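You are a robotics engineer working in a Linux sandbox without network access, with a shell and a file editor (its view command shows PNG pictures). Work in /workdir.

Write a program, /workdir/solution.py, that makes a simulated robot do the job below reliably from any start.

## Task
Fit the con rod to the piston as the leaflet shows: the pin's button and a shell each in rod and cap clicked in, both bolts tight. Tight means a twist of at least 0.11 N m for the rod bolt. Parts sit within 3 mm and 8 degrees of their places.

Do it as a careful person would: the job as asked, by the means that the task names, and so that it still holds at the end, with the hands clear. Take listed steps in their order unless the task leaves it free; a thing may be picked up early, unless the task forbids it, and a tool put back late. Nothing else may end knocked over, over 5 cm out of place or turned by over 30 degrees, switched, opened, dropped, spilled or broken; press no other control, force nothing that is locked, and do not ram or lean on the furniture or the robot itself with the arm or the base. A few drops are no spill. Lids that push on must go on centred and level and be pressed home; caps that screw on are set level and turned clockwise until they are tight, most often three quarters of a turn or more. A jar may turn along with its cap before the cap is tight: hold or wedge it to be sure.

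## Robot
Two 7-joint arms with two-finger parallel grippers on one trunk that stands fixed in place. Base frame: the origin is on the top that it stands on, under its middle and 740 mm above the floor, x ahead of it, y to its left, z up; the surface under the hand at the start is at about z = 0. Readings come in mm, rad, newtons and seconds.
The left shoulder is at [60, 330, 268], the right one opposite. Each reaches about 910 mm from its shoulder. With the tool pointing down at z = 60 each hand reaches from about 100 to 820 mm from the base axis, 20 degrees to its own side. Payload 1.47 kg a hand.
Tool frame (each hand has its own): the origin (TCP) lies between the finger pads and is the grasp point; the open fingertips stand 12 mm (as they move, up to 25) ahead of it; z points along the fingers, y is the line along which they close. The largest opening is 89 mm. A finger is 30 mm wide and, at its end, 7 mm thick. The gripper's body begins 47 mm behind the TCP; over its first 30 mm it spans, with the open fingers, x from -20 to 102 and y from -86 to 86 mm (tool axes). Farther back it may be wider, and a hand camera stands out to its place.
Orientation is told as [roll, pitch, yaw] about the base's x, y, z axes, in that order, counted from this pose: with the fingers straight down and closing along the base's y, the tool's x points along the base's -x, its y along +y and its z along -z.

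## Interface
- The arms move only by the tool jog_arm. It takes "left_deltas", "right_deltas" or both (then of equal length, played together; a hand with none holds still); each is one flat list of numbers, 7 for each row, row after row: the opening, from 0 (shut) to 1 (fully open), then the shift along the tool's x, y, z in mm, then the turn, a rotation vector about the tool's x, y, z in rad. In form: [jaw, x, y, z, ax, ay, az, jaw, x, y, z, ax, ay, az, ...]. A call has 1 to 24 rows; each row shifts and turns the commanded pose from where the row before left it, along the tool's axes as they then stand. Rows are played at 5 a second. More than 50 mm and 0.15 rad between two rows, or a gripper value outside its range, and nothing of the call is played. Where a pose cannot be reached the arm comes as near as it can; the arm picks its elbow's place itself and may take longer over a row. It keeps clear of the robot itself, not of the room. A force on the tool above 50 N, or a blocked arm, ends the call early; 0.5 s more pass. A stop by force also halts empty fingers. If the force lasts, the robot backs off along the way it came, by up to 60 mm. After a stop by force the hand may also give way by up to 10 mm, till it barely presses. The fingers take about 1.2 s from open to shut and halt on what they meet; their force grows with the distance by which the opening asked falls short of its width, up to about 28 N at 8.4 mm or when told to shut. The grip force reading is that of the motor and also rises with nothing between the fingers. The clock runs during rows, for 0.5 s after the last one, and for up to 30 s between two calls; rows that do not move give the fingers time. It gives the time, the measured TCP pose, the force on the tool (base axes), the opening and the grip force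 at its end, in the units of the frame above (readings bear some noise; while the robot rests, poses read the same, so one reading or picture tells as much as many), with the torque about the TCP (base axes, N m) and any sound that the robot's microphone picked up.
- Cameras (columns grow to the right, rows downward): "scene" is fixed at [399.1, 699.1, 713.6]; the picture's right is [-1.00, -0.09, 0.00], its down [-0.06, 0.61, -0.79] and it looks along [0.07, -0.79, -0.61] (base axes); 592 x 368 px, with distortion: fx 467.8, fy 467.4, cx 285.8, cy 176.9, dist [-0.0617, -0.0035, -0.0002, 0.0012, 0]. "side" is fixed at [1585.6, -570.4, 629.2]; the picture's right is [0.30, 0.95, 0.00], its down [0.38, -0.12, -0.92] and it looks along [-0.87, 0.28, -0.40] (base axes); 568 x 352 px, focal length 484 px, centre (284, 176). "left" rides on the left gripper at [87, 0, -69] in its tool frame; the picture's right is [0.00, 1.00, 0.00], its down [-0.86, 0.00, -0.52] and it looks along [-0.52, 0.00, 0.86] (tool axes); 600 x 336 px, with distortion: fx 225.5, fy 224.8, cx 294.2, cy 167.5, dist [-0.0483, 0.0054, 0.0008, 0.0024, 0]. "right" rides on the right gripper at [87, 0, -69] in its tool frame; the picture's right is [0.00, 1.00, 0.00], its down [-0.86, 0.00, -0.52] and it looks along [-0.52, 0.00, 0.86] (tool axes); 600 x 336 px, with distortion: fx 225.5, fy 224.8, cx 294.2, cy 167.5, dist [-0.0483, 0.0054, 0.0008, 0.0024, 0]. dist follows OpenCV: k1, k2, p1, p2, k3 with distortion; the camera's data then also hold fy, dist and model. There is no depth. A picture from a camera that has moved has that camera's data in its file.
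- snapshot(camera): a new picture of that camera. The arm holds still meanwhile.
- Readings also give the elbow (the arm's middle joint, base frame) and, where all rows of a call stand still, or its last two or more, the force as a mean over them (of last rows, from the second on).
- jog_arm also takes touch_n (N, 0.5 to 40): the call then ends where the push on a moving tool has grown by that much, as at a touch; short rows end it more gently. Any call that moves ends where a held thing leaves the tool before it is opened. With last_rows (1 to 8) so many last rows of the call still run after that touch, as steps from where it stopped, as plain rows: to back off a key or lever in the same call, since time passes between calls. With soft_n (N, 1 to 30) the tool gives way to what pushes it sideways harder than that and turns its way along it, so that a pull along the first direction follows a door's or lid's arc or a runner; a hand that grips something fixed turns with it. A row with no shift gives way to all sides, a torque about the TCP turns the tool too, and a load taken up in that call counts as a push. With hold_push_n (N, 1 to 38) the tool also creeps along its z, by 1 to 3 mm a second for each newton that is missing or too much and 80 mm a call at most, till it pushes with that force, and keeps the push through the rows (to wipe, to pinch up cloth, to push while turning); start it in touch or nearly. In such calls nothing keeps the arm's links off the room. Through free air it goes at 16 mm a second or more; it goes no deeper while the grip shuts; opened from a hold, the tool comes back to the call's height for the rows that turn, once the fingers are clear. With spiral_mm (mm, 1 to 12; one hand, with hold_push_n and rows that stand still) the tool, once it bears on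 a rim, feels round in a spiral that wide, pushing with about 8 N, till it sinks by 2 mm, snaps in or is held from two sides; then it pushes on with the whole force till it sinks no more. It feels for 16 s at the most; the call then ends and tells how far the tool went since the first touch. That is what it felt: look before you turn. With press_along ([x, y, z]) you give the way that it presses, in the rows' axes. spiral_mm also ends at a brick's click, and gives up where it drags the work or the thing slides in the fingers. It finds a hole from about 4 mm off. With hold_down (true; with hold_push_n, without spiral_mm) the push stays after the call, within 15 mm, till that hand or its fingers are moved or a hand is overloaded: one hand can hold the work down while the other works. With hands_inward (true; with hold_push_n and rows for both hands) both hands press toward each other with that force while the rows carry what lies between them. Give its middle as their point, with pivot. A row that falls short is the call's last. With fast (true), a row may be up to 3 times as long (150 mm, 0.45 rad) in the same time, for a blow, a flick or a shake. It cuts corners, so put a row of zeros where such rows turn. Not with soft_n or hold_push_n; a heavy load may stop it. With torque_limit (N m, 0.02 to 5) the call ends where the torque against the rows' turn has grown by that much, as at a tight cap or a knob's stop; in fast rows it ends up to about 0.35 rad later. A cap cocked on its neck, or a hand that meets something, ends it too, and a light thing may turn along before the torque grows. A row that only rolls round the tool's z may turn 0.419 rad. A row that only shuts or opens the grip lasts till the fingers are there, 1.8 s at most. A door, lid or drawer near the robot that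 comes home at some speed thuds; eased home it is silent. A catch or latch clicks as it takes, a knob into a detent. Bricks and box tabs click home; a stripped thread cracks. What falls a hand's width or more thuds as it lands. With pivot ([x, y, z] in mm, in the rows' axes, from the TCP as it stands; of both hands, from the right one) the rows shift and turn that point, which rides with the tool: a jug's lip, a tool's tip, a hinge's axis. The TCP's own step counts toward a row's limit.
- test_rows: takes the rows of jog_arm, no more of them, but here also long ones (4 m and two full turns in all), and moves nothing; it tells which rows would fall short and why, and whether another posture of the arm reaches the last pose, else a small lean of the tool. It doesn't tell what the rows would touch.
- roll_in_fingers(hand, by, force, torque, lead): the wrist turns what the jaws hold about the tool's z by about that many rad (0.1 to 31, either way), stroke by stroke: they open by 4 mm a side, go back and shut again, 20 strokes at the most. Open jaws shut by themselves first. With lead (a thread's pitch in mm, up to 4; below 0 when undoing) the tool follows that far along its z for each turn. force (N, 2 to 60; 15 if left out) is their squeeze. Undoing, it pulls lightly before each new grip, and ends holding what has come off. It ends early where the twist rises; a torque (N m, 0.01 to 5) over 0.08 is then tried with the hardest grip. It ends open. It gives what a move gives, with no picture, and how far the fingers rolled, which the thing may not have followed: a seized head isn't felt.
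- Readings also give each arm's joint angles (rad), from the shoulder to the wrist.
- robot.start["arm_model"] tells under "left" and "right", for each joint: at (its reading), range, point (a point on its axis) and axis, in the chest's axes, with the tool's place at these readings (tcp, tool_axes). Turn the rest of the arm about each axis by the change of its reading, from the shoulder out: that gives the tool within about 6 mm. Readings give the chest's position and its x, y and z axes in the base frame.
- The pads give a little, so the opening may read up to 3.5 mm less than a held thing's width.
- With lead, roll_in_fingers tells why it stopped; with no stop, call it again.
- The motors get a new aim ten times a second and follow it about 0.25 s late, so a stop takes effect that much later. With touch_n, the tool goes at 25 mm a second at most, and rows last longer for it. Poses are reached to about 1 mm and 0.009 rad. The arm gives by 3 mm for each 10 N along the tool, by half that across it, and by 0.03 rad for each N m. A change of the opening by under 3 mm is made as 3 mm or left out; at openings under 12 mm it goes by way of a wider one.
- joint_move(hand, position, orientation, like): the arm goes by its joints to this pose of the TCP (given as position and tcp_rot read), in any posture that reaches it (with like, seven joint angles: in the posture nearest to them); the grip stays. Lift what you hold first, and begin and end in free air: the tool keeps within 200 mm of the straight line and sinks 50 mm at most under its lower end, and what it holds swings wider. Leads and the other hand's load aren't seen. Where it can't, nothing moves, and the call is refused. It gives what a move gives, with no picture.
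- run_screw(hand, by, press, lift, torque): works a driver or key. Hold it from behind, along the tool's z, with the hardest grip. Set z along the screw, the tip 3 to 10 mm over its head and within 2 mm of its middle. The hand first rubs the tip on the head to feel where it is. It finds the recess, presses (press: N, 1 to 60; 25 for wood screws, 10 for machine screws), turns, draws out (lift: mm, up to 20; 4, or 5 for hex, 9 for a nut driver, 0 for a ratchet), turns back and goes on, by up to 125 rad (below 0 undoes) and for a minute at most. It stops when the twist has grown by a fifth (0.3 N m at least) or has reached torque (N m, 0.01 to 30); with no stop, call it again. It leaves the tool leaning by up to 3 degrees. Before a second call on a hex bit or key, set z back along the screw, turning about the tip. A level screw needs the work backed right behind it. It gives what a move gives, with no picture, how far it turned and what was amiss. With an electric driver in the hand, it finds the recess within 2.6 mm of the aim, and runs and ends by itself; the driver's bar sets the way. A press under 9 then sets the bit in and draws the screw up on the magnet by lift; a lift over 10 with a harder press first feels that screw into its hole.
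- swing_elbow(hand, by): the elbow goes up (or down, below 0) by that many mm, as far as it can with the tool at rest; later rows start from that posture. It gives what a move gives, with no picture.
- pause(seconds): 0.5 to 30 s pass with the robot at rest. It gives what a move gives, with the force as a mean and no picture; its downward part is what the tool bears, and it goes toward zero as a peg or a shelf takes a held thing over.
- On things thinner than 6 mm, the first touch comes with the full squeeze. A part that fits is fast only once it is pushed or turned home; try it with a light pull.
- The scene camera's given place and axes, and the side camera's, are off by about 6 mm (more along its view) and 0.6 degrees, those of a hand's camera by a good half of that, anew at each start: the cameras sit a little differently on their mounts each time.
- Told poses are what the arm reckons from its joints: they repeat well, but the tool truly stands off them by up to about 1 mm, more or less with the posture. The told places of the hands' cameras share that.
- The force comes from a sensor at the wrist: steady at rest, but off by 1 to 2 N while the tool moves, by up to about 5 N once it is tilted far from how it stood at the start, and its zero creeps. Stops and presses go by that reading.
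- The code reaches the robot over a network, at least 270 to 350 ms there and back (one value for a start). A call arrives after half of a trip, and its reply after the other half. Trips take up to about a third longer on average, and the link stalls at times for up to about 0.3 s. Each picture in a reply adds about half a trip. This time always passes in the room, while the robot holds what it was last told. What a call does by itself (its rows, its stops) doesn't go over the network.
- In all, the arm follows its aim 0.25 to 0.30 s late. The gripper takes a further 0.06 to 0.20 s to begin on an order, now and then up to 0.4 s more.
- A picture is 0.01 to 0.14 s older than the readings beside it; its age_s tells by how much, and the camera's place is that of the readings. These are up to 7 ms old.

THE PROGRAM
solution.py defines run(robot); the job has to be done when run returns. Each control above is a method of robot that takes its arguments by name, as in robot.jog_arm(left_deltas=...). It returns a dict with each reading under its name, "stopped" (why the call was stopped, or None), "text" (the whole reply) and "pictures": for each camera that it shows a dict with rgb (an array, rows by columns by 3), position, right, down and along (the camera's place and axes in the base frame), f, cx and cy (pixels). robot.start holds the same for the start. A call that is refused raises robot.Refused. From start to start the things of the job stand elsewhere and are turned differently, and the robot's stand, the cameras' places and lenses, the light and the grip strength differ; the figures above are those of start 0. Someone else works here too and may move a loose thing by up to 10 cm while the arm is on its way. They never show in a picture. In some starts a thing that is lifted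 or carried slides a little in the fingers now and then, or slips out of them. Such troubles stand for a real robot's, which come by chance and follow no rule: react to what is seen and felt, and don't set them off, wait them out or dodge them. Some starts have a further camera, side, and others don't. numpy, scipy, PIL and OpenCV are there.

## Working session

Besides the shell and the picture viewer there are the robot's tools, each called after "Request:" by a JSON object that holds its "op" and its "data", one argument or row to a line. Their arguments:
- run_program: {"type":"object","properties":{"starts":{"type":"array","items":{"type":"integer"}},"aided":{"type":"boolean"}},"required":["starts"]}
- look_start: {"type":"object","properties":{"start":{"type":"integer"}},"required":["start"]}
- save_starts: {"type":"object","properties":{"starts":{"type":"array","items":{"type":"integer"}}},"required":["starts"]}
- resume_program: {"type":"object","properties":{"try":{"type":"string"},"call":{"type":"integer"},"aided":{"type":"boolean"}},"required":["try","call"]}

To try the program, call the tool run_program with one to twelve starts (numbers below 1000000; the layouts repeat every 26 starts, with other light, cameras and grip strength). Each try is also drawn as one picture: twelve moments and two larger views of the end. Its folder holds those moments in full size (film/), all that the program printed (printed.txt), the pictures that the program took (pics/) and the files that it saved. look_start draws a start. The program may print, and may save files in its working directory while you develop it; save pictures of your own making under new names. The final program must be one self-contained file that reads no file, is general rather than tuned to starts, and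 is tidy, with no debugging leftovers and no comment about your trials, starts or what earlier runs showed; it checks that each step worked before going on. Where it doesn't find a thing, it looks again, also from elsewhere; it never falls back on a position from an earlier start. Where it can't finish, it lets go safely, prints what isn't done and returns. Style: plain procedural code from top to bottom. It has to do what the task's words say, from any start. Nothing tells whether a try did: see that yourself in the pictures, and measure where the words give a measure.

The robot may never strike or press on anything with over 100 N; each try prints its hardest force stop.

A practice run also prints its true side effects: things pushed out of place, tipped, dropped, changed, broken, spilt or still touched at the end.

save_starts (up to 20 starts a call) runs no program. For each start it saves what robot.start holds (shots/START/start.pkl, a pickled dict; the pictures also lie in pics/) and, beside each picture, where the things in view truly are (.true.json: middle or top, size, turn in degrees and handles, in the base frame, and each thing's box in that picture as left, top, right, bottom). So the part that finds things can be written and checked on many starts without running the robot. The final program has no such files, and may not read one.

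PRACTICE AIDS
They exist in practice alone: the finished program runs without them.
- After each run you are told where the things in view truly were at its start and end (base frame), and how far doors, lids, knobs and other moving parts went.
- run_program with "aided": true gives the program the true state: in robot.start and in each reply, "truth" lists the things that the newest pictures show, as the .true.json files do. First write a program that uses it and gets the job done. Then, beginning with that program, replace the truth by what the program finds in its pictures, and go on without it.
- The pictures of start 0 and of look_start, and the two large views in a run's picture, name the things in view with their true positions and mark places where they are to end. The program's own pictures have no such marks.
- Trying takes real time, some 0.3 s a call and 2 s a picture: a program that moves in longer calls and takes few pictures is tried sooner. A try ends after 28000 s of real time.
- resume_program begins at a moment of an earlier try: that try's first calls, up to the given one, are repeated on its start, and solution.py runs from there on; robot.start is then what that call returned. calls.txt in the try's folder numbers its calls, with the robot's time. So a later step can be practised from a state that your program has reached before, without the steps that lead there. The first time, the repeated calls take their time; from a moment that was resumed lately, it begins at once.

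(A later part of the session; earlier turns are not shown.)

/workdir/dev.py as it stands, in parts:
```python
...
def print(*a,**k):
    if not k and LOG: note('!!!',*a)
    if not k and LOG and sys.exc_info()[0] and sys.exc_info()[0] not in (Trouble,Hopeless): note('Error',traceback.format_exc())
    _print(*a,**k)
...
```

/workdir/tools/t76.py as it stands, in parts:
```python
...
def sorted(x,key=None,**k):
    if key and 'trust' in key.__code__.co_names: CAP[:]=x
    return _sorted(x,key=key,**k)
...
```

```bash
cd /workdir && cmp solution.py v/clean_088.py && echo same && ls runs/088_start416 runs/088_start416/film && python3 -c "
from PIL import Image
print(Image.open('runs/088_start416/film.png').size)" && for s in 414 415 416 417 418 419 420 421 422 423 424 425; do echo $s; grep -i -E "click|crack|thud" runs/088_start$s/calls.txt | wc -l; done; head -5 runs/088_start416/calls.txt | cut -c1-300
```

```text
same
runs/088_start416:
calls.txt
film
film.png
pics
printed.txt
solution.py

runs/088_start416/film:
00_0s.png
01_47s.png
02_124s.png
03_201s.png
04_315s.png
05_502s.png
06_695s.png
07_921s.png
08_1134s.png
09_1398s.png
10_1737s.png
11_2049s.png
(1280, 1000)
414
0
415
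0
416
0
417
0
418
0
419
0
420
0
421
0
422
0
423
0
424
0
425
0
1 1.4 s jog_arm
2 3.5 s jog_arm
3 3.9 s snapshot
4 6.1 s jog_arm
5 6.5 s snapshot
```

View /workdir/runs/088_start416/film.png

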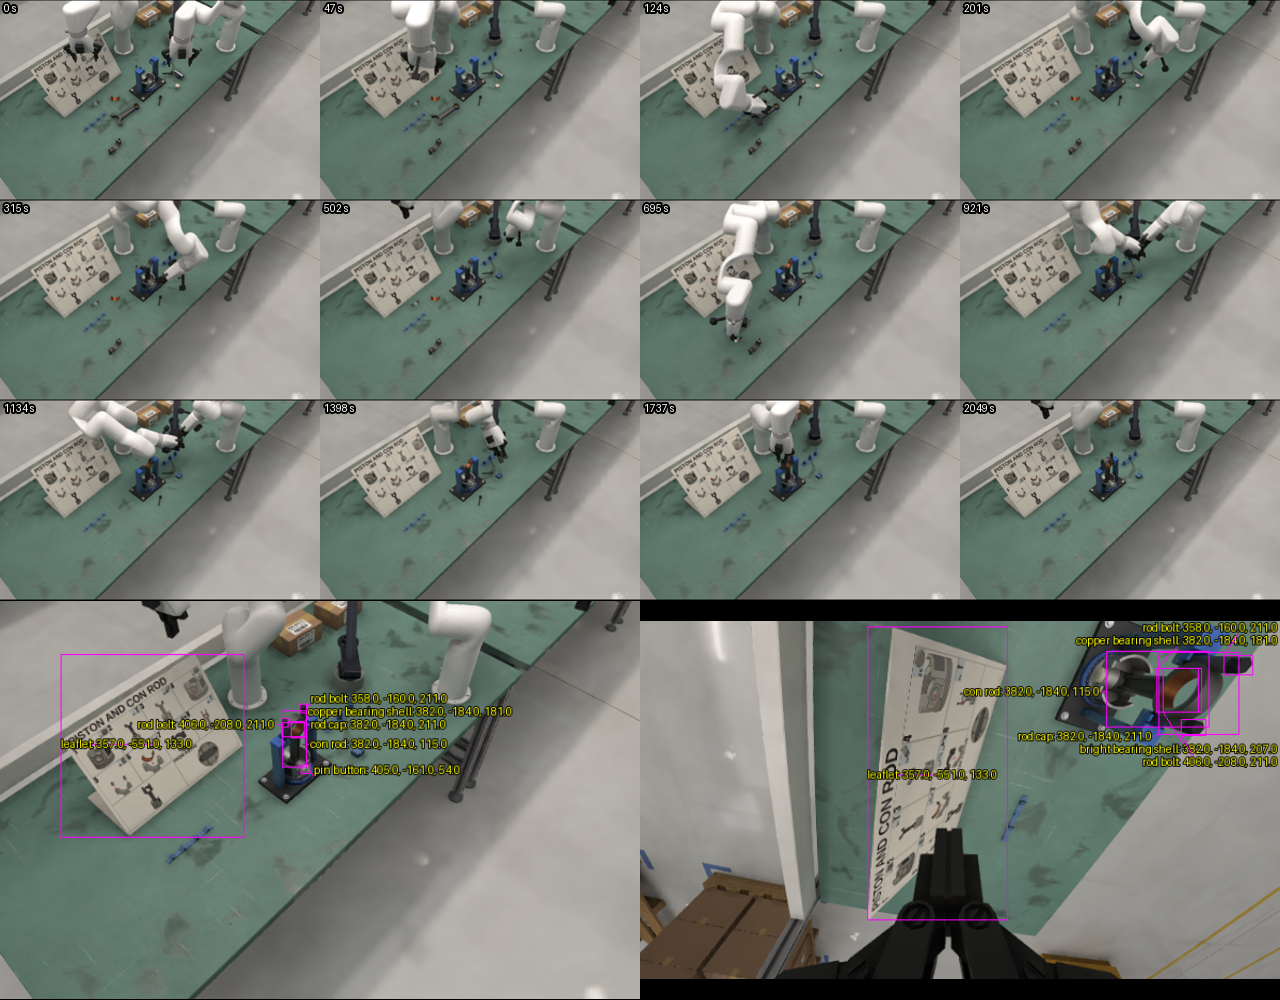

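```bash
cd /workdir && python3 - <<'P'
from PIL import Image, ImageDraw
import glob
ims=[]
for s in (414,415,420,424):
    f=sorted(glob.glob(f'runs/088_start{s}/film/*.png'))
    for k in (0,-1):
        im=Image.open(f[k]).convert('RGB'); ImageDraw.Draw(im).text((4,4),f'{s} '+f[k].split('/')[-1],fill=(255,255,0)); ims.append(im)
w,h=ims[0].size; print(w,h)
out=Image.new('RGB',(2*w,4*h))
for i,im in enumerate(ims): out.paste(im,((i%2)*w,(i//2)*h))
out.save('v/a.png')
P
ls runs/088_start416/pics | wc -l; ls runs/088_start416/pics | sed -n '200,230p'; cat tools/where.py; awk '$2>780 && $2<1000' runs/088_start416/calls.txt | tr '\n' ';' | cut -c1-3500
```

```text
640 400
230
811_right.png
821_right.json
821_right.png
831_right.json
831_right.png
833_right.json
833_right.png
839_right.json
839_right.png
850_right.json
850_right.png
863_right.json
863_right.png
874_right.json
874_right.png
876_right.json
876_right.png
882_right.json
882_right.png
915_right.json
915_right.png
929_right.json
929_right.png
936_right.json
936_right.png
955_right.json
955_right.png
965_right.json
965_right.png
983_right.json
983_right.png
import json,glob,numpy as np,sys,cv2
run=sys.argv[1]; P=np.array(sys.argv[2:5],float); lo=int(sys.argv[5]); N=int(sys.argv[6]) if len(sys.argv)>6 else 12
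out=[]
for f in sorted(glob.glob(f'runs/{run}/pics/*.json'),key=lambda f:int(f.split('/')[-1].split('_')[0])):
    n=int(f.split('/')[-1].split('_')[0])
    if n<lo: continue
    j=json.load(open(f)); r,d,a=(np.array(j[k]) for k in('right','down','along')); q=P-j['position']
    if q@a<30: continue
    x,y=q@r/(q@a),q@d/(q@a); k=j.get('dist',[0,0]); rr=x*x+y*y; g=1+k[0]*rr+k[1]*rr*rr
    u,v=x*g*j['f']+j['cx'],y*g*j['f']+j['cy']
    if 30<u<570 and 30<v<306 and rr<2: out.append((q@a,n,f,u,v))
ims=[]
for dist,n,f,u,v in sorted(out)[:N]:
    im=cv2.imread(f[:-5]+'.png'); h=int(45*225/dist)+8
    c=cv2.resize(cv2.getRectSubPix(im,(2*h,2*h),(u,v)),(256,256),interpolation=cv2.INTER_CUBIC)
    c=(255*(c/255)**0.7).astype(np.uint8); cv2.putText(c,f'{n} {dist:.0f}',(4,16),0,0.5,(0,255,255),1); ims.append(c)
while len(ims)%5: ims.append(ims[0]*0)
cv2.imwrite('v/a.png',np.vstack([np.hstack(ims[i:i+5]) for i in range(0,len(ims),5)])); print(len(out))
393 807.0 s joint_move;394 808.2 s joint_move;395 809.6 s joint_move;396 810.8 s joint_move;397 812.1 s joint_move;398 813.9 s joint_move;399 815.7 s pause;400 817.3 s joint_move;401 818.5 s joint_move;402 819.9 s joint_move;403 821.9 s joint_move;404 823.9 s joint_move;405 826.6 s jog_arm;406 826.9 s snapshot;407 830.2 s jog_arm;408 832.6 s joint_move;409 834.8 s joint_move;410 836.2 s jog_arm;411 836.6 s snapshot;412 839.3 s jog_arm;413 839.7 s snapshot;414 841.8 s jog_arm;415 845.3 s jog_arm;416 847.2 s jog_arm;417 849.6 s jog_arm;418 850.0 s snapshot;419 874.5 s joint_move;420 875.8 s joint_move;421 877.0 s joint_move;422 878.3 s joint_move;423 879.8 s joint_move;424 881.0 s joint_move;425 882.2 s joint_move;426 883.5 s joint_move;427 884.8 s joint_move;428 886.9 s joint_move;429 888.5 s joint_move;430 890.1 s joint_move;431 891.4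 s joint_move;432 892.8 s joint_move;433 894.3 s joint_move;434 895.8 s joint_move;435 897.5 s joint_move;436 899.1 s joint_move;437 899.4 s snapshot;438 902.3 s jog_arm;439 904.4 s joint_move;440 906.4 s joint_move;441 908.6 s joint_move;442 910.7 s joint_move;443 912.0 s joint_move;444 913.1 s jog_arm;445 913.5 s snapshot;446 915.4 s jog_arm;447 915.8 s snapshot;448 917.3 s jog_arm;449 919.6 s jog_arm;450 920.9 s jog_arm;451 922.8 s jog_arm;452 927.0 s joint_move;453 929.0 s joint_move;454 931.0 s joint_move;455 932.9 s joint_move;456 935.2 s joint_move;457 935.5 s snapshot;458 937.2 s jog_arm;459 939.1 s joint_move;460 940.9 s joint_move;461 942.8 s joint_move;462 944.7 s joint_move;463 946.5 s joint_move;464 948.3 s joint_move;465 950.2 s joint_move;466 952.1 s joint_move;467 953.6 s joint_move;468 954.7 s jog_arm;469 955.1 s snapshot;470 956.9 s jog_arm;471 957.3 s snapshot;472 958.7 s jog_arm;473 961.1 s jog_arm;474 962.5 s jog_arm;475 964.4 s jog_arm;476 968.0 s joint_move;477 969.8 s joint_move;478 971.7 s joint_move;479 973.5 s joint_move;480 975.3 s joint_move;481 977.1 s joint_move;482 979.0 s joint_move;483 980.7 s joint_move;484 982.5 s joint_move;485 982.9 s snapshot;486 984.6 s jog_arm;487 986.3 s joint_move;488 988.0 s joint_move;489 989.7 s joint_move;490 991.4 s joint_move;491 993.1 s joint_move;492 994.8 s joint_move;493 996.7 s joint_move;494 998.3 s joint_move;495 999.5 s jog_arm;496 999.9 s snapshot;
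```

View /workdir/v/a.png

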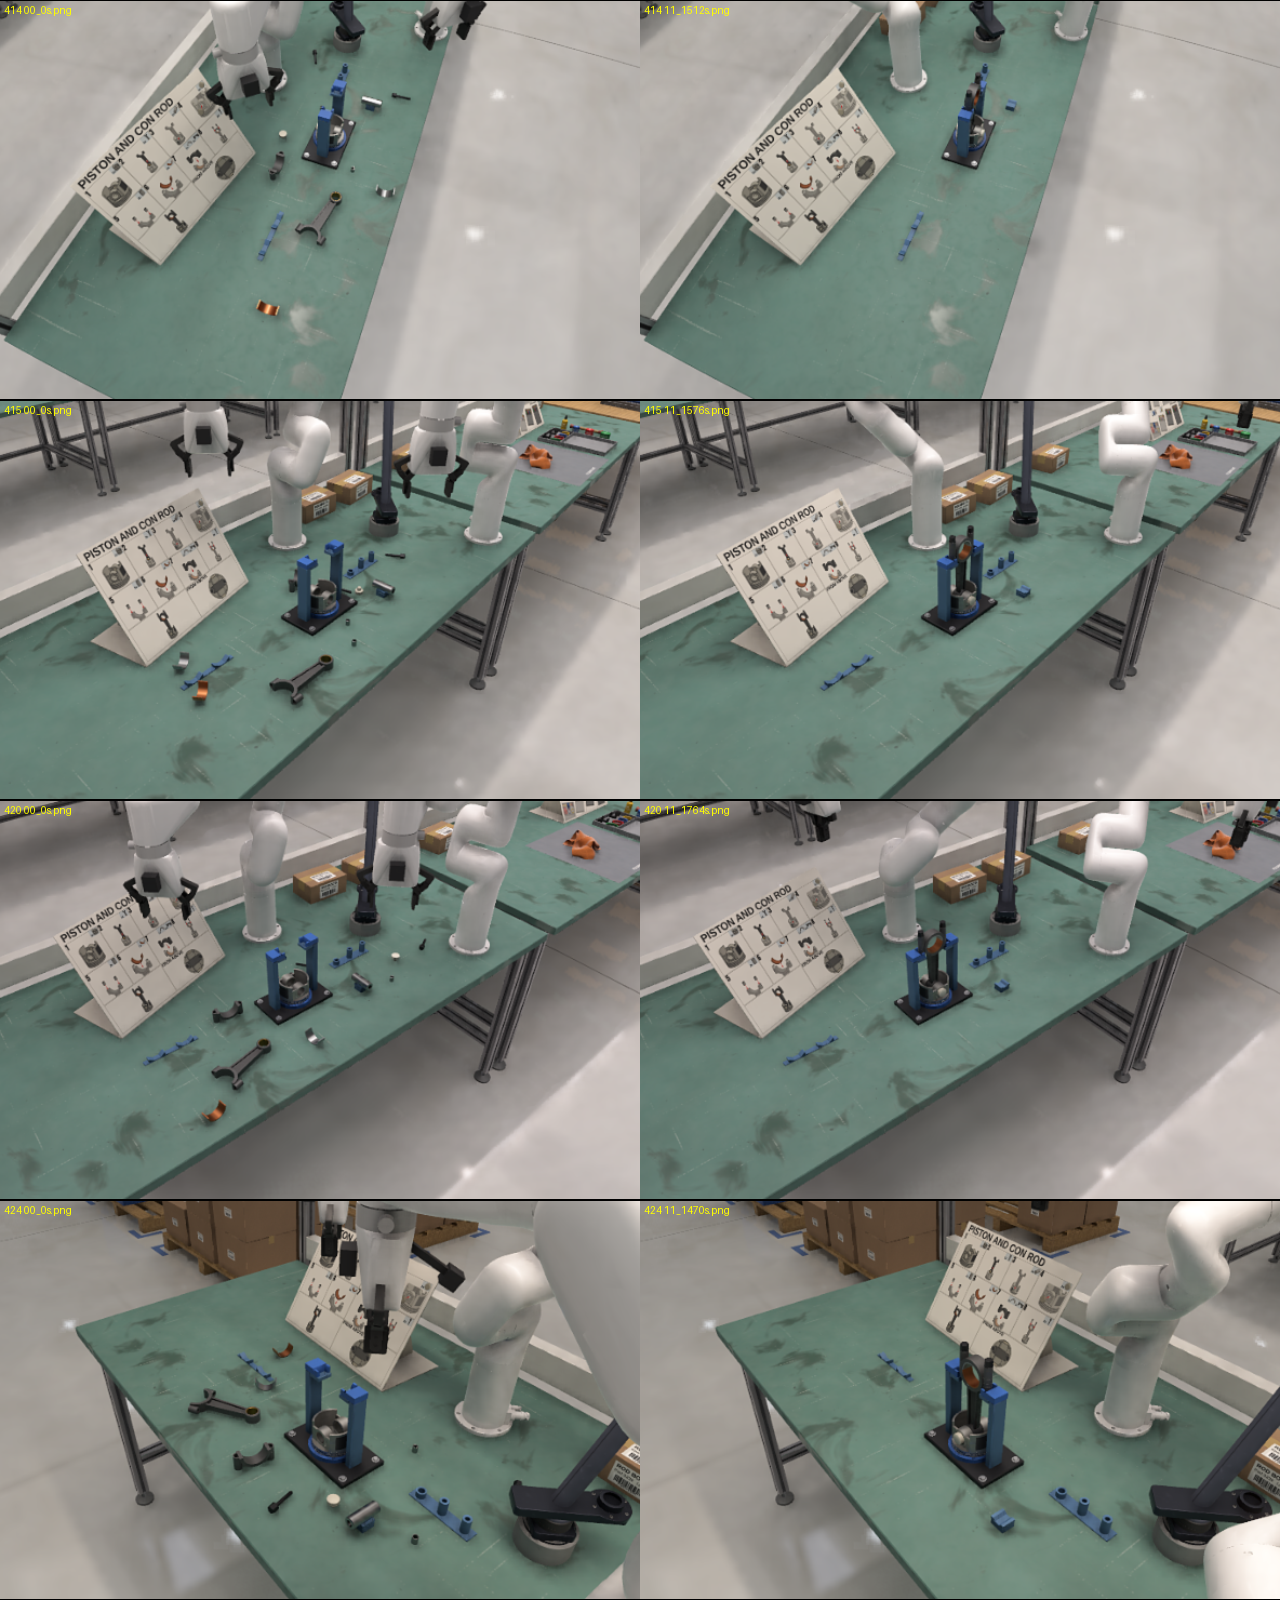

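```bash
cd /workdir && ls runs/088_start416/pics/*.png | xargs -n1 basename | sort -n | tr '\n' ' '; cat dev.py; cat mk403b.py
```

```text
000_left.png 000_right.png 000_scene.png 000_side.png 003_left.png 006_left.png 009_right.png 012_right.png 019_left.png 027_right.png 032_right.png 041_right.png 048_right.png 057_right.png 065_right.png 067_right.png 074_right.png 085_right.png 101_right.png 114_right.png 116_right.png 122_right.png 127_right.png 129_right.png 142_right.png 154_right.png 156_right.png 162_right.png 166_right.png 180_right.png 199_right.png 201_right.png 206_right.png 234_right.png 247_right.png 271_left.png 273_left.png 278_left.png 297_left.png 311_right.png 323_right.png 325_right.png 330_right.png 340_right.png 351_right.png 362_right.png 364_right.png 369_right.png 380_right.png 382_right.png 389_right.png 392_right.png 397_right.png 412_right.png 422_right.png 432_right.png 434_right.png 440_right.png 455_right.png 460_right.png 462_right.png 467_right.png 487_right.png 495_left.png 497_left.png 508_right.png 520_left.png 522_left.png 537_right.png 548_left.png 550_left.png 566_right.png 578_left.png 580_left.png 595_right.png 608_left.png 610_left.png 621_right.png 633_left.png 635_left.png 650_right.png 662_left.png 664_left.png 679_right.png 687_left.png 689_left.png 699_right.png 711_left.png 713_left.png 730_right.png 748_left.png 750_left.png 756_left.png 762_left.png 773_right.png 775_right.png 788_right.png 806_right.png 808_right.png 811_right.png 821_right.png 831_right.png 833_right.png 839_right.png 850_right.png 863_right.png 874_right.png 876_right.png 882_right.png 915_right.png 929_right.png 936_right.png 955_right.png 965_right.png 983_right.png 
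# ---------------- development helpers (not part of the final program)
import time,pickle,os,traceback,sys
np.set_printoptions(precision=2,suppress=True,linewidth=170)
def slim(v): return {**{k:x for k,x in v.items() if k not in ('light','slants','rgb','free','green','shade','foreign')},'rgb':v['rgb'].astype(np.uint8)}
def dump(tag,views=()):
    pickle.dump(dict(views=[slim(v) for v in views],S={k:x for k,x in S.items() if k not in ('robot','reply')},reply={k:x for k,x in S['reply'].items() if k!='pictures'}),open(tag+'.pkl','wb'))
def T2vec(T): return np.r_[T[:3,3],np.degrees(rotvec(T[:3,:3]))]
class Logged:
    def __init__(s,robot): s.r=robot; s.start=robot.start; s.Refused=robot.Refused; s.f=open('log.txt','w'); s.n=0; s.t=time.time()
    def __getattr__(s,name):
        def f(**k):
            short={a[:(1 if 'deltas' in a else 4)]:(len(b)//7 if 'deltas' in a else np.round(b,2).tolist() if isinstance(b,list) else b) for a,b in k.items() if a not in('position','orientation','like','hand')}
            h=k.get('hand') or k.get('camera') or ('left' if 'left_deltas' in k else 'right'); s.n+=1
            if s.n>MAXCALLS: raise Hopeless('call limit')
            due=LAST.get('left')==1 and LAST.get('drop') and h in S.get('held',{}) and len(S['held'])==1 and S['held'][h]['kind'] in KINDS and S['jaw'][h]==0
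            if due and name=='jog_arm' and k.get('touch_n',8)==8 and len(k[h+'_deltas'])>28: k[h+'_deltas']=k[h+'_deltas'][:7*np.random.randint(2,len(k[h+'_deltas'])//7+1)]
            try: r=getattr(s.r,name)(**k)
            except s.Refused as e: s.n-=1; note('  ',name,short,'REFUSED',str(e)[:40],joints(h),np.array(k.get('like',0))*MIRROR[h],np.array(k.get('position',0)).round()); raise
            if not S.get('held'): LAST['left']=np.random.randint(1,SPAN) if np.random.uniform()<STRESS else 999
            elif name in('joint_move','jog_arm') and h in S['held']: LAST['left']=LAST.get('left',999)-1
            if LAST.get('left')==0 and name in('joint_move','jog_arm') and h in S.get('held',{}) and len(S['held'])==1 and LAST.get('drop') and not r['stopped'] and due and (name=='joint_move' or k.get('touch_n',8)==8):
                LAST['drop']-=1; s.r.jog_arm(**{h+'_deltas':[min(1,(S['held'][h]['width']+25)/89),0,0,0,0,0,0]*2}); r=s.r.jog_arm(**{h+'_deltas':[0.]*14}); s.n+=2; r['stopped']='TEST DROP'
            if name=='snapshot': note(s.n,name,h); LAST['truth']=r.get('truth'); return r
            if 'like' in k: open('jm.txt','a').write(' '.join(map(str,[s.n,h,*np.round(k['like'],3),*r[h+'_joint angles'],*(arm_room(h,np.array([k['like'],r[h+'_joint angles']])*MIRROR[h]).round() if 'F' in S else (0,0))]))+'\n')
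            extra=[l for l in r['text'].split('\n') if not l.startswith(('clock','left_','right_','chest','left joints','right joints','stopped','hardest press','stops so far'))]
            note(s.n,name[:5],h[0],short or '',r[h+'_position'],'f',r[h+'_contact_force'],'g',r[h+'_finger_gap'],(r['stopped'] or '').replace('the force on the tool changed by as much as was asked; the commanded pose now lies on the row','touch|').split('|')[0][:150],extra or '',('dq %.2f'%np.abs(np.array(r[h+'_joint angles'])-k['like']).max() if 'like' in k else ''))
            return r
        return f
import re
def note(*a): print(re.sub(r'np.float64|array|[\'(){},]','',' '.join(map(str,a))).replace('  ',' '),file=LOG[0].f,flush=True)
LOG=[]; LAST={}
def logged(robot): LOG.append(Logged(robot)); return LOG[0]
_align=align
def align(sights,search):
    amount,q=_align(sights,search); LAST['all']=LAST.get('all',[])+[([(v,m,displaced(T,amount@w),c) for v,m,T,w,c in sights],q)]; return amount,q
def overlay(tag,sights):
    v=sights[-1][0]; px=[seen_edges(v,m,T,c)[1] for w,m,T,c in sights if w is v]
    a=np.concatenate(px) if len(sights)==1 or tag!='refresh' else px[-1]
    if not len(a): a=np.array([[200,100],[400,300]])
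    lo,hi=np.maximum(a.min(0)-25,0).astype(int),(a.max(0)+25).astype(int); k=min(4,420/(hi-lo).max())
    im=cv2.resize((255*(v['rgb'][lo[1]:hi[1],lo[0]:hi[0],::-1]/255.)**.65).astype(np.uint8),None,fx=k,fy=k,interpolation=cv2.INTER_CUBIC)
    for i,p in enumerate(px):
        for x,y in (p-lo+.5)*k: cv2.circle(im,(int(x),int(y)),0,[(0,0,255),(0,255,255),(255,0,255),(255,255,0)][i%4],-1)
    os.makedirs('dbg',exist_ok=True); cv2.imwrite('dbg/%03d_%s.png'%(LOG[0].n,tag),im)
def watch(name,show):
    f=globals()[name]
    def g(*a,**k):
        LAST['all']=[]; t=time.time(); before=dict(S.get('held',{})); r=f(*a,**k); qs=LAST['all']
        txt=show(r,before,*a)
        if txt is not None:
            note('   #',name,txt,np.array([q for _,q in qs[-4:]]) if name in DRAW else '','%.0fs'%(time.time()-t) if time.time()-t>3 else '')
            if name in DRAW and qs: overlay(name,max(qs[-4:] if name=='refresh' else qs[-1:],key=lambda e:e[1])[0] if name not in('examine','identify') else [(a[0][-1],SHAPES[r['kind']],r['T'],a[0][-1]['gripper'])] if name=='identify' else [(r,SHAPES[S['held'][a[0]]['kind']],r['tool']@S['held'][a[0]]['part'],gripper_prisms(a[0]))])
        return r
    globals()[name]=g
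DRAW=('examine','refresh','insert_and_look','identify')
def _n(o): return o and (o['hand'],[i for k in HOLDS for i,h in enumerate(HOLDS[k]) if h is o['hold']][:1],round(o['cost'],1))
NAMES={'rod':'con rod','pin':'gudgeon pin','button':'pin button','dowel':'ring dowel','copper shell':'copper bearing shell','bright shell':'bright bearing shell','cap':'rod cap','lined cap':'rod cap','bolt':'rod bolt'}
def versus(kind,T,R):
    ts=[t for t in (LAST.get('truth') or []) if t['name']==NAMES[kind]]
    if not ts: return 'TRUE?'
    c=apply(T,MIDDLE[kind]); t=min(ts,key=lambda t:norm(t['centre']-c)); tilt=np.degrees(np.arccos(min(abs(T[2,2]),1)))
    return 'TRUE',((t['centre']-c)@R).round(1),'tilt %d/%.0f'%(t['tilt'],tilt)
watch('examine',lambda r,b,h:(S['held'][h]['kind'],(T2vec(S['held'][h]['part']@inv(b[h]['part'])@frame(b[h]['pad']))-np.r_[b[h]['pad'],0,0,0]).round(1),versus(S['held'][h]['kind'],LAST['tool']@S['held'][h]['part'],pose(h)[:3,:3])))
watch('refresh',lambda r,b,v:(apply(r,v['tool'][:3,3])-v['tool'][:3,3],{n[:3]:T2vec(inv(S['F'])@fitted(n)).round(1).tolist() for n in ('piston','rod','lined cap') if n in S['fitted']},[(t['yaw'],t['centre'][2]) for t in LAST.get('truth') or [] if t['name']=='slipper piston']))
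watch('identify',lambda r,b,vs,p:r and (r['kind'],r['rest'],round(r['score'],2),centre(r).round(),(centre(r)-centre(p)).round(1),versus(r['kind'],r['T'],np.eye(3))))
watch('review',lambda r,b,*a:[(p['kind'][:3]+str(p['rest']),int(100*p['score'])) for p in S['loose']])
watch('fetch',lambda r,b,*a:(r['hand'],round(r['cost'],1),r['poses'][1][:3,2]))
watch('take',lambda r,b,p,o:(p['kind'],_n(o)))
watch('press',lambda r,b,k,*a:(k,round(r,1)))
watch('insert',lambda r,b,n,k,s:(k,(inv(s())@fitted(n))[:3,3].round(1)))
watch('drag_clear',lambda r,b,p:(p['kind'],centre(p).round()));watch('turn_round',lambda r,b:'');watch('lay_aside',lambda r,b,p:p['kind']);watch('put_down',lambda r,b,*a:'');watch('hand_over',lambda r,b,*a:'')
VIEWS=[]
_look=look
def look(hand):
    v=_look(hand); LAST['tool']=v['tool']; LAST['tools']=LAST.get('tools',[])[-3:]+[v['tool']]; m=slim(v); m['rgb']=cv2.imencode('.png',m['rgb'])[1]
    os.makedirs('views',exist_ok=True); pickle.dump(dict(view=m,truth=LAST.get('truth'),S={k:x for k,x in S.items() if k not in ('robot','reply')},reply={k:x for k,x in S['reply'].items() if k!='pictures'}),open('views/%03d.pkl'%LOG[0].n,'wb')); return v
_do_step=do_step
def do_step(name,*a):
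    i=[s[0] for s in STEPS].index(name); LAST['drop']=DROPS; dump('step%d'%i)
    if i>=STOP: raise Hopeless('test ends')
    note('=====',i,name,'call',LOG[0].n,'%.0fs'%(time.time()-LOG[0].t)); _do_step(name,*a)
_print=print
def print(*a,**k):
    if not k and LOG: note('!!!',*a)
    if not k and LOG and sys.exc_info()[0] and sys.exc_info()[0] not in (Trouble,Hopeless): note('Error',traceback.format_exc())
    _print(*a,**k)
_run=run
def run(robot):
    robot=logged(robot)
    try: (resume(robot) if RESUME else _run(robot))
    except Hopeless as e: print('HOPELESS',e)
    except Exception: note(traceback.format_exc()); raise
    finally: note('===== end %.0fs'%(time.time()-LOG[0].t)); dump('end')
MAXCALLS=1500; RESUME=None; STRESS=0; DROPS=1; STOP=99; SPAN=6; KINDS=list(HOLDS)
def resume(robot):
    d,i,j=RESUME; S.update(pickle.loads(bytes.fromhex(STATE))); S.update(robot=robot,reply=robot.start); S.setdefault("not reached",{h:[] for h in HANDS}); S.setdefault("cast",{}); S.setdefault("reaches",0)
    for step in STEPS[i:j]: do_step(*step)

def run(robot):
    robot=logged(robot)
    S.update(pickle.loads(bytes.fromhex(STATE))); S.update(robot=robot,reply=robot.start); S['aim']={h:pose(h) for h in HANDS}; S['jaw']={h:reading(h,'finger_gap')/89 for h in HANDS}
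    try:
        for S['failures'] in (0,4,5):
            if not clear_plate('dowel'): break
        else: raise Hopeless('still there')
        do_step(*STEPS[6])
    except Hopeless as e: print('HOPELESS',e)
    finally: note('===== end'); dump('end')
MAXCALLS=230
```

```bash
cd /workdir && cat src/58_grasp.py
```

```text
# ----------------------------------------------------------------------------------------------
# Choosing a hand and a hold
# ----------------------------------------------------------------------------------------------
def holds(point, closing, lead, depth, width, tilts, fits=True, cost=0.0, margin=8.0):
    """Ways to hold a part: dicts with its pose in the tool frame, and whether it can be fitted from there.

    The fingers close along `closing` on `width`, and come at `point` along `lead`, tilted about the closing
    axis. Their foremost edge or corner ends `depth` beyond that point. All this is in the part's frame.
    The tilts come in the order of preference."""
    found = []
    for rank, tilt in enumerate(tilts):
        for side in SIDES:
            R = axes(rot(closing * rad(tilt)) @ lead, side * closing)
            way = lead @ R
            share = np.clip(way[0] / 0.35, -1, 1)
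            corner = np.array([13 * share, 0, tip(width) - 2])
            ahead = 2 + 13 * abs(way[0]) * (1 - abs(share))
            tool = frame(np.asarray(point) + lead * (depth - ahead) - R @ corner, R)
            found.append({"part": inv(tool), "pad": corner - 5 * EZ, "width": width, "open": min(width + 2 * margin, FULL_GAP),
                          "fits": fits, "cost": cost + 0.25 * rank})
    return found


def fingertips(point, tilts=(0,), closing=EX):
    """Ways to set shut fingers on a point of a part."""
    return holds(point, closing, -EZ, 0, 0, tilts, margin=0)


def spins(count):
    return [turn(EZ, a) for a in np.arange(count) * 2 * np.pi / count]


def rolled(found, angles):
    """The same holds further round a ring."""
    return [{**hold, "part": hold["part"] @ turn(EY, rad(angle)), "cost": hold["cost"] + abs(angle) / 20} for angle in angles for hold in found]


SHELL_HOLDS = (rolled(holds((0, 0, -25.1), EY, -EZ, -2.5, 22, (0,)), (0, 18, -18))
               + holds((0, 0, 0), EX, -EZ, 12, 50, (0, 20), False, 0.3) + holds((0, -12, 0), EX, -EZ, 20, 50, (45,), False, 0.5)
               + holds((0, -5, 0), EX, EZ, -1.5, 50, (-60,), False, 0.5))
CAP_HOLDS = (rolled(holds((0, 0, 32.5), EY, -EZ, 12, 24, (0,)), (0, 15, -15)) + holds((32, 0, 0), EY, EZ, 16, 24, (0,), False)
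             + holds((27, 0, 0), EY, EZ, 20, 24, (25, -25, 45, -45), False, 0.3) + holds((BOLT_SPAN + 2, 0, 17), EZ, EY, 9, 34, (0, 30, -30), False, 1))
HOLDS = {"rod": holds((0, 0, -78), EX, EY, 9.5, 26.5, (-30, -42, -18, -7), margin=5) + holds((0, 0, -55), EX, EY, 9.5, 29, (10, 28), False),
         "pin": holds((0, 4, 31.3), EX, -EZ, 15, 23.8, (65, 78, 50, 90)),
         "button": holds((0, 0, 20), EX, -EZ, 6.8, 23.8, (45, 58, 32, 75, 90)) + holds((0, 0, 0), EX, EZ, 8, 11, (0, 25), False)
         + holds((0, 0, 20), EX, -EZ, 8, 23.8, (0,), False),
         "dowel": holds((0, 0, 8), EX, -EZ, 6.5, 12, (0,)) + holds((0, -4, 8), EX, -EZ, 8.3, 12, (22,), cost=0.7)
         + holds((0, 0, 14), EX, -EY, 4.5, 12, (0,), cost=1) + holds((0, 0, 0), EX, -EY, 4.5, 12, (0, 40), False)
         + holds((0, 0, 0), EZ, -EY, 4.5, 16, (0, 40), False) + holds((0, -22, 8), EX, -EZ, 14.3, 12, (20, 14), False, 2)
         + holds((0, 0, 20), EX, -EY, 4.5, 12, (12,), False, 2) + holds((-20, 0, 0), EZ, -EY, 4.5, 16, (12,), False, 2),
         "copper shell": SHELL_HOLDS, "bright shell": SHELL_HOLDS, "cap": CAP_HOLDS, "lined cap": CAP_HOLDS,
         "bolt": holds((0, 0, 7), EX, -EY, 6, 16, (35, 22, 48, 10)) + holds((0, 0, 0), EX, -EY, 6, 16, (-15, -35), False)}
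ROUND = ("pin", "button", "dowel", "bolt")
SPINS = {kind: spins(12 if kind in ROUND else 2) for kind in HOLDS}
SAME = {kind: SPINS[kind] + [UPSIDE_DOWN @ G for G in SPINS[kind] if kind in ("pin", "dowel")] for kind in HOLDS}

ASSEMBLY = ("piston", "rod", "lined cap")  # what the fingers may touch at a seat

# The way of each part into its seat, in the seat's frame: from where it is aimed to where it is let go.
SHELL_WAY = [shift(z=38), shift(z=2.7)]
WAYS = {"rod": [shift(0, -90, 45), shift(z=45), shift()], "pin": [shift(z=70), shift(z=21)], "button": [shift(z=20), shift(z=0.5)],
        "dowel": [shift(z=20), shift()], "copper shell": SHELL_WAY, "bright shell": SHELL_WAY, "lined cap": [shift(z=24), shift()],
        "bolt": [shift(z=58), shift(z=21)]}


def cover_balls(kind, X):
    """Balls that cover a part at the pose X."""
    cells, member = np.unique(np.round((POINTS[kind] - MIDDLE[kind]) / 18), axis=0, return_inverse=True)
    groups = [apply(X, POINTS[kind][member.ravel() == i]) for i in range(len(cells))]
    return np.array([[*group.mean(axis=0), norm(group - group.mean(axis=0), axis=1).max()] for group in groups])


def passage(poses, gaps, skip):
    """A cost for leading the gripper through the poses with these openings; infinite if it does not fit.

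    The fingers may touch the obstacles that are named in skip."""
    stations = np.array(dense(poses, 12, 0.1))
    balls = np.concatenate([gripper_balls(gap) for gap in gaps])
    fingers = balls[:, 3] < 5
    near, low = tool_room(stations, balls[fingers], skip)
    if near.min() < 0.5 or low.min() < 0.8:
        return np.inf
    wide = min(np.min(tool_room(stations, balls[~fingers])), allowed_room(stations, balls).min() + 1.5)
    return 1.5 * max(1 - near.min() / 6, 0) ** 2 + 2.5 * max(1 - wide / 18, 0) ** 2 if wide > 1.5 else np.inf


def cheapest(options, hands=HANDS, toward=None):
    """The best of options (dicts with poses and a cost) with the hand for it and its postures, or None.

    The more often a step has failed, the more chance has a say, so that it is not tried the same way again."""
    best = None
    options = [{**option, "cost": option["cost"] + RANDOM.uniform(0, 0.6 * np.clip(S["failures"] - 1, 0, 6))} for option in options]
    for option in sorted(options, key=lambda o: o["cost"]):
        if option["cost"] + 0.3 >= (best["cost"] if best else np.inf):
            break
        for hand in hands:
            cost, q = course(hand, option["poses"], toward=toward)
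            if len(q) and (not best or option["cost"] + cost[0] < best["cost"]):
                best = {**option, "cost": option["cost"] + cost[0], "postures": q, "hand": hand}
    return best


def pick_options(part, hold):
    """Ways to take a part from the bench with a hold: the poses for a first look, for a second one and for the grasp."""
    found = []
    for G in SAME[part["kind"]]:
        grasp = part["T"] @ G @ inv(hold["part"])
        too_low = max(1.5 - tool_room([grasp], gripper_balls(hold["width"])[:20])[1][0], 0)
        if grasp[2, 2] > -0.45 or abs(grasp[2, 1]) > 0.55 or too_low > min(hold["width"] / 4, 6):
            continue
        grasp = moved(grasp, too_low * EZ)
        for back, opening, extra in ((EZ, hold["open"], 0), (-grasp[:3, 2], hold["open"], 0.3), (EZ, hold["width"] + 7, 1)):
            poses = [moved(grasp, 50 * back + 60 * EZ), moved(grasp, 50 * back), grasp]
            cost = passage(poses, (opening, hold["width"]), [part["name"]])
            if cost < np.inf:
                found.append({"poses": poses, "hold": hold, "open": opening, "T": part["T"] @ G, "cost": cost + extra + 3 * abs(grasp[2, 1])})
            if cost < 0.5:
                break
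    return found


def place_options(seat, turns, way, hold, touched=()):
    """Ways to lead what a hold has along its way into a seat: a pose further out, the poses of that way, and the retreat."""
    found, skip = [], [*ASSEMBLY, *touched] + [part["name"] for part in S["loose"] if gap_between(part["T"], seat)[0] < 5]
    for G in turns:
        poses = [seat @ G @ station @ inv(hold["part"]) for station in way]
        if poses[0][2, 2] > 0.1:
            continue
        leave = poses[-1] @ shift(z=-55)
        cost = passage([poses[-1], leave], [hold["open"]], skip)
        for first in (moved(poses[0], 55 * EZ), poses[0] @ shift(z=-55)) if cost < np.inf else ():
            more = passage([first, *poses], [hold["width"]], skip)
            if more < np.inf:
                found.append({"poses": [first, *poses, leave], "hold": hold, "turn": G, "cost": max(cost, more)})
            if more < 0.5:
                break
    return found


def swaps(kind, giving):
    """The holds that the other hand can take while one has a part: (cost, number of the hold, its pose in the first tool's frame)."""
    own = np.concatenate([gripper_balls(gap) for gap in (giving["width"], giving["width"] + 8)])
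    found = []
    for number, hold in enumerate(HOLDS[kind] if kind in ("pin", "button", "lined cap") else []):
        balls = np.concatenate([gripper_balls(gap) for gap in (hold["width"], hold["open"])])
        poses = np.array([giving["part"] @ G @ inv(hold["part"]) for G in SAME[kind]])
        poses = poses[poses[:, 2, 2] < 0.3]
        if len(poses):
            centres = poses[:, None, :3, 3] + balls[:, :3] @ np.swapaxes(poses[:, :3, :3], 1, 2)
            room = np.min([apart(centres - back * poses[:, None, :3, 2], balls[:, 3], own) for back in (0, 12)], axis=0)
            found += [(4 + 2 * max(1 - r / 8, 0) ** 2 + 0.5 * (1 + T[2, 2]), number, T) for r, T in zip(room, poses) if r > 1.0]
    return found


def seat_options(kind, seat, hold, gone):
    """Ways to lead a part into its seat with a hold, once the loose parts of some kinds are gone."""
    loose = S["loose"]
    set_loose([part for part in loose if part["kind"] not in gone])
    found = place_options(seat, SPINS[kind], WAYS[kind], hold) if hold["fits"] else []
    set_loose(loose)
    return found


def free_way(kind, seat):
    """The best way into a seat with any hold, were no loose parts about; its cost is infinite if there is none."""
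    options = [{**option, "cost": option["cost"] + hold["cost"]} for hold in HOLDS[kind] for option in seat_options(kind, seat, hold, HOLDS)]
    return cheapest(options) or {"cost": np.inf}


def prospects(kind, seat):
    """For each hand and hold, what it would cost to get a part from there into its seat, with two handovers at most,
    and the posture for that if it needs none."""
    found = {}
    for number, hold in enumerate(HOLDS[kind]):
        options = seat_options(kind, seat, hold, [kind])
        for hand in HANDS:
            best = cheapest(options, [hand])
            found[hand, number] = (best["cost"] + hold["cost"], best["postures"][0]) if best else (np.inf, None)
    offers = [swaps(kind, hold) for hold in HOLDS[kind]]
    for _ in range(2):
        found = {(hand, number): min([found[hand, number]] + [(HOLDS[kind][number]["cost"] + cost + found[OTHER[hand], other][0], None)
                                                              for cost, other, _ in offers[number]], key=lambda entry: entry[0])
                 for hand, number in found}
    return found


def plan_pick(part, onward):
    """The best way to take a part, given the prospects from there on."""
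    best, options = None, {}
    for (hand, number), (later, toward) in sorted(onward.items(), key=lambda entry: entry[1][0]):
        if later + 0.5 >= (best["cost"] if best else np.inf):
            break
        if number not in options:
            options[number] = pick_options(part, HOLDS[part["kind"]][number])
        option = cheapest(options[number], [hand], toward)
        if option and (not best or option["cost"] + later < best["cost"]):
            best = {**option, "cost": option["cost"] + later, "later": later}
    return best
```

```bash
cd /workdir && python3 - <<'P'
import cv2,numpy as np
names=['440_right','467_right','487_right','495_left','497_left','508_right','522_left','711_left','713_left','748_left']
ims=[]
for n in names:
    im=cv2.imread(f'runs/088_start416/pics/{n}.png'); im=im[60:336,120:480]
    im=cv2.resize((255*(im/255)**0.6).astype(np.uint8),None,fx=1.3,fy=1.3,interpolation=cv2.INTER_CUBIC); cv2.putText(im,n,(4,16),0,0.6,(0,255,255),1); ims.append(im)
ims=ims[:9]
cv2.imwrite('v/a.png',np.vstack([np.hstack(ims[i:i+3]) for i in range(0,9,3)]))
P
cat src/30_motion.py | sed -n 1,140p
```

```text
# ----------------------------------------------------------------------------------------------
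# Moving the arms
# ----------------------------------------------------------------------------------------------
FULL_GAP = 89.0
RANDOM = np.random.default_rng(0)


class Trouble(Exception):
    """A step did not work and has to be looked at again."""


class Hopeless(Exception):
    """A step cannot be done."""


def pose(hand):
    return frame(reading(hand, "position"), Rotation.from_euler("xyz", reading(hand, "tcp_rot")).as_matrix() @ DOWN)


def force(hand):
    return np.array(reading(hand, "contact_force"))


def call(name, **given):
    S["reply"] = getattr(S["robot"], name)(**given)
    S["heard"] += [line for line in S["reply"]["text"].splitlines() if line.startswith("heard")]
    for hand, held in list(S["held"].items()):
        if reading(hand, "finger_gap") < held["width"] - 7:
            del S["held"][hand]
            S["aim"][hand] = pose(hand)
            lose(held["kind"], apply(pose(hand) @ held["part"], MIDDLE[held["kind"]]))
            rest(1.0)
            raise Trouble(f"the {held['kind']} has left the fingers")
    return S["reply"]


def lose(kind, place):
    """Notes that a part has to be looked for around a place, lying any way."""
    S["dropped"].add(kind)
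    note_place(kind, place)


def note_place(kind, place):
    """Keeps the places at which parts of a kind have been, the latest first."""
    S["places"][kind] = [place] + [old for old in S["places"].get(kind, []) if norm((old - place)[:2]) > 60]


def rest(seconds=0.5):
    call("pause", seconds=seconds)


def commanded(hand):
    """The pose that the hand was last told, or the measured one if a stop has changed that."""
    aim, now = S["aim"][hand], pose(hand)
    off, askew = gap_between(aim, now)
    return frame(aim[:3, 3] if off < 1.0 else now[:3, 3], aim[:3, :3] if askew < 0.011 else now[:3, :3])


def rows_between(hand, A, B, step, twist=0.12):
    distance, angle = gap_between(A, B)
    count = max(1, int(np.ceil(max(distance / step, angle / twist))))
    stations = [blend(A, B, s) for s in np.linspace(0, 1, count + 1)]
    steps = [inv(a) @ b for a, b in zip(stations, stations[1:])]
    return [np.r_[S["jaw"][hand], D[:3, 3], rotvec(D[:3, :3])] for D in steps]


def play(hand, rows, **options):
    """Plays rows and tells why they stopped, or None."""
    for first in range(0, len(rows), 24):
        stopped = call("jog_arm", **{hand + "_deltas": np.ravel(rows[first:first + 24]).tolist()}, **options)["stopped"]
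        if stopped:
            S["aim"][hand] = pose(hand)
            return stopped.split(";")[0]
    return None


def line(hand, *poses, step=20.0, **options):
    """Leads the tool straight through the poses and tells why it stopped, or None."""
    path = [commanded(hand), *poses]
    S["aim"][hand] = poses[-1]
    return play(hand, [row for A, B in zip(path, path[1:]) for row in rows_between(hand, A, B, step)], **options)


def glide(hand, *poses, step=20.0, **options):
    """A straight move through free air, which has to arrive."""
    stopped = line(hand, *poses, step=step, **options)
    if not stopped and gap_between(pose(hand), poses[-1])[0] > 1.5:
        stopped = line(hand, poses[-1], step=step, **options)
    if stopped or gap_between(pose(hand), poses[-1])[0] > 4:
        S["not reached"][hand].append(poses[-1])
        raise Trouble(f"the {hand} hand did not arrive ({stopped or 'out of reach'})")


def settle(hand, T, point=(0, 0, 0)):
    """Trims the hand's place until a point that rides on it stands where the pose T puts it."""
    for _ in range(2):
        error = apply(T, point) - apply(pose(hand), point)
        if not 0.35 < norm(error) < 4:
            return
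        play(hand, [np.r_[S["jaw"][hand], error @ T[:3, :3], 0, 0, 0]])


def set_gap(hand, gap):
    """Drives the fingers to an opening and gives the opening that they came to."""
    S["jaw"][hand] = float(np.clip(gap / FULL_GAP, 0, 1))
    play(hand, [np.r_[S["jaw"][hand], np.zeros(6)]] * 2)
    return reading(hand, "finger_gap")


def dense(poses, step, twist):
    found = [poses[0]]
    for A, B in zip(poses, poses[1:]):
        distance, angle = gap_between(A, B)
        count = max(1, int(np.ceil(max(distance / step, angle / twist))))
        found += [blend(A, B, s) for s in np.linspace(0, 1, count + 1)[1:]]
    return found


def travel(q, goal):
    """A measure of the joints' way from postures to a goal."""
    return np.abs(q - goal) @ [1, 1, 1, 1, 0.7, 0.8, 0.3]


def course(hand, poses, start=None, other=None, toward=None):
    """Costs and postures at the first pose from which the arm can lead the tool through all of them, best first.

    Ways with a part in the hand count most: the way here if it has one, or the way on toward a posture.
    From a given start, the arm may use up some of its margins. Poses that it has failed to reach count against a way."""
    other = S["parked"][OTHER[hand]] if other is None else other
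    first = q = postures(hand, poses[0], 72) if start is None else start[None]
    cost = np.zeros(len(q))
    for T in dense(poses, 45, 0.25):
        if not len(q):
            break
        q, arrived = follow(hand, q, T)
        room, free = arm_room(hand, q, other), joint_room(q)
        strain = (2 * np.maximum(1 - room / 40, 0) ** 2 + 2 * np.maximum(1 - room / 14, 0) ** 2 + 2 * np.maximum(1 - free / 0.45, 0) ** 2
                  + 3 * np.maximum(1.0 - q[:, 3], 0) + 3 * np.maximum(0.35 - np.abs(np.sin(q[:, 5])), 0)
```

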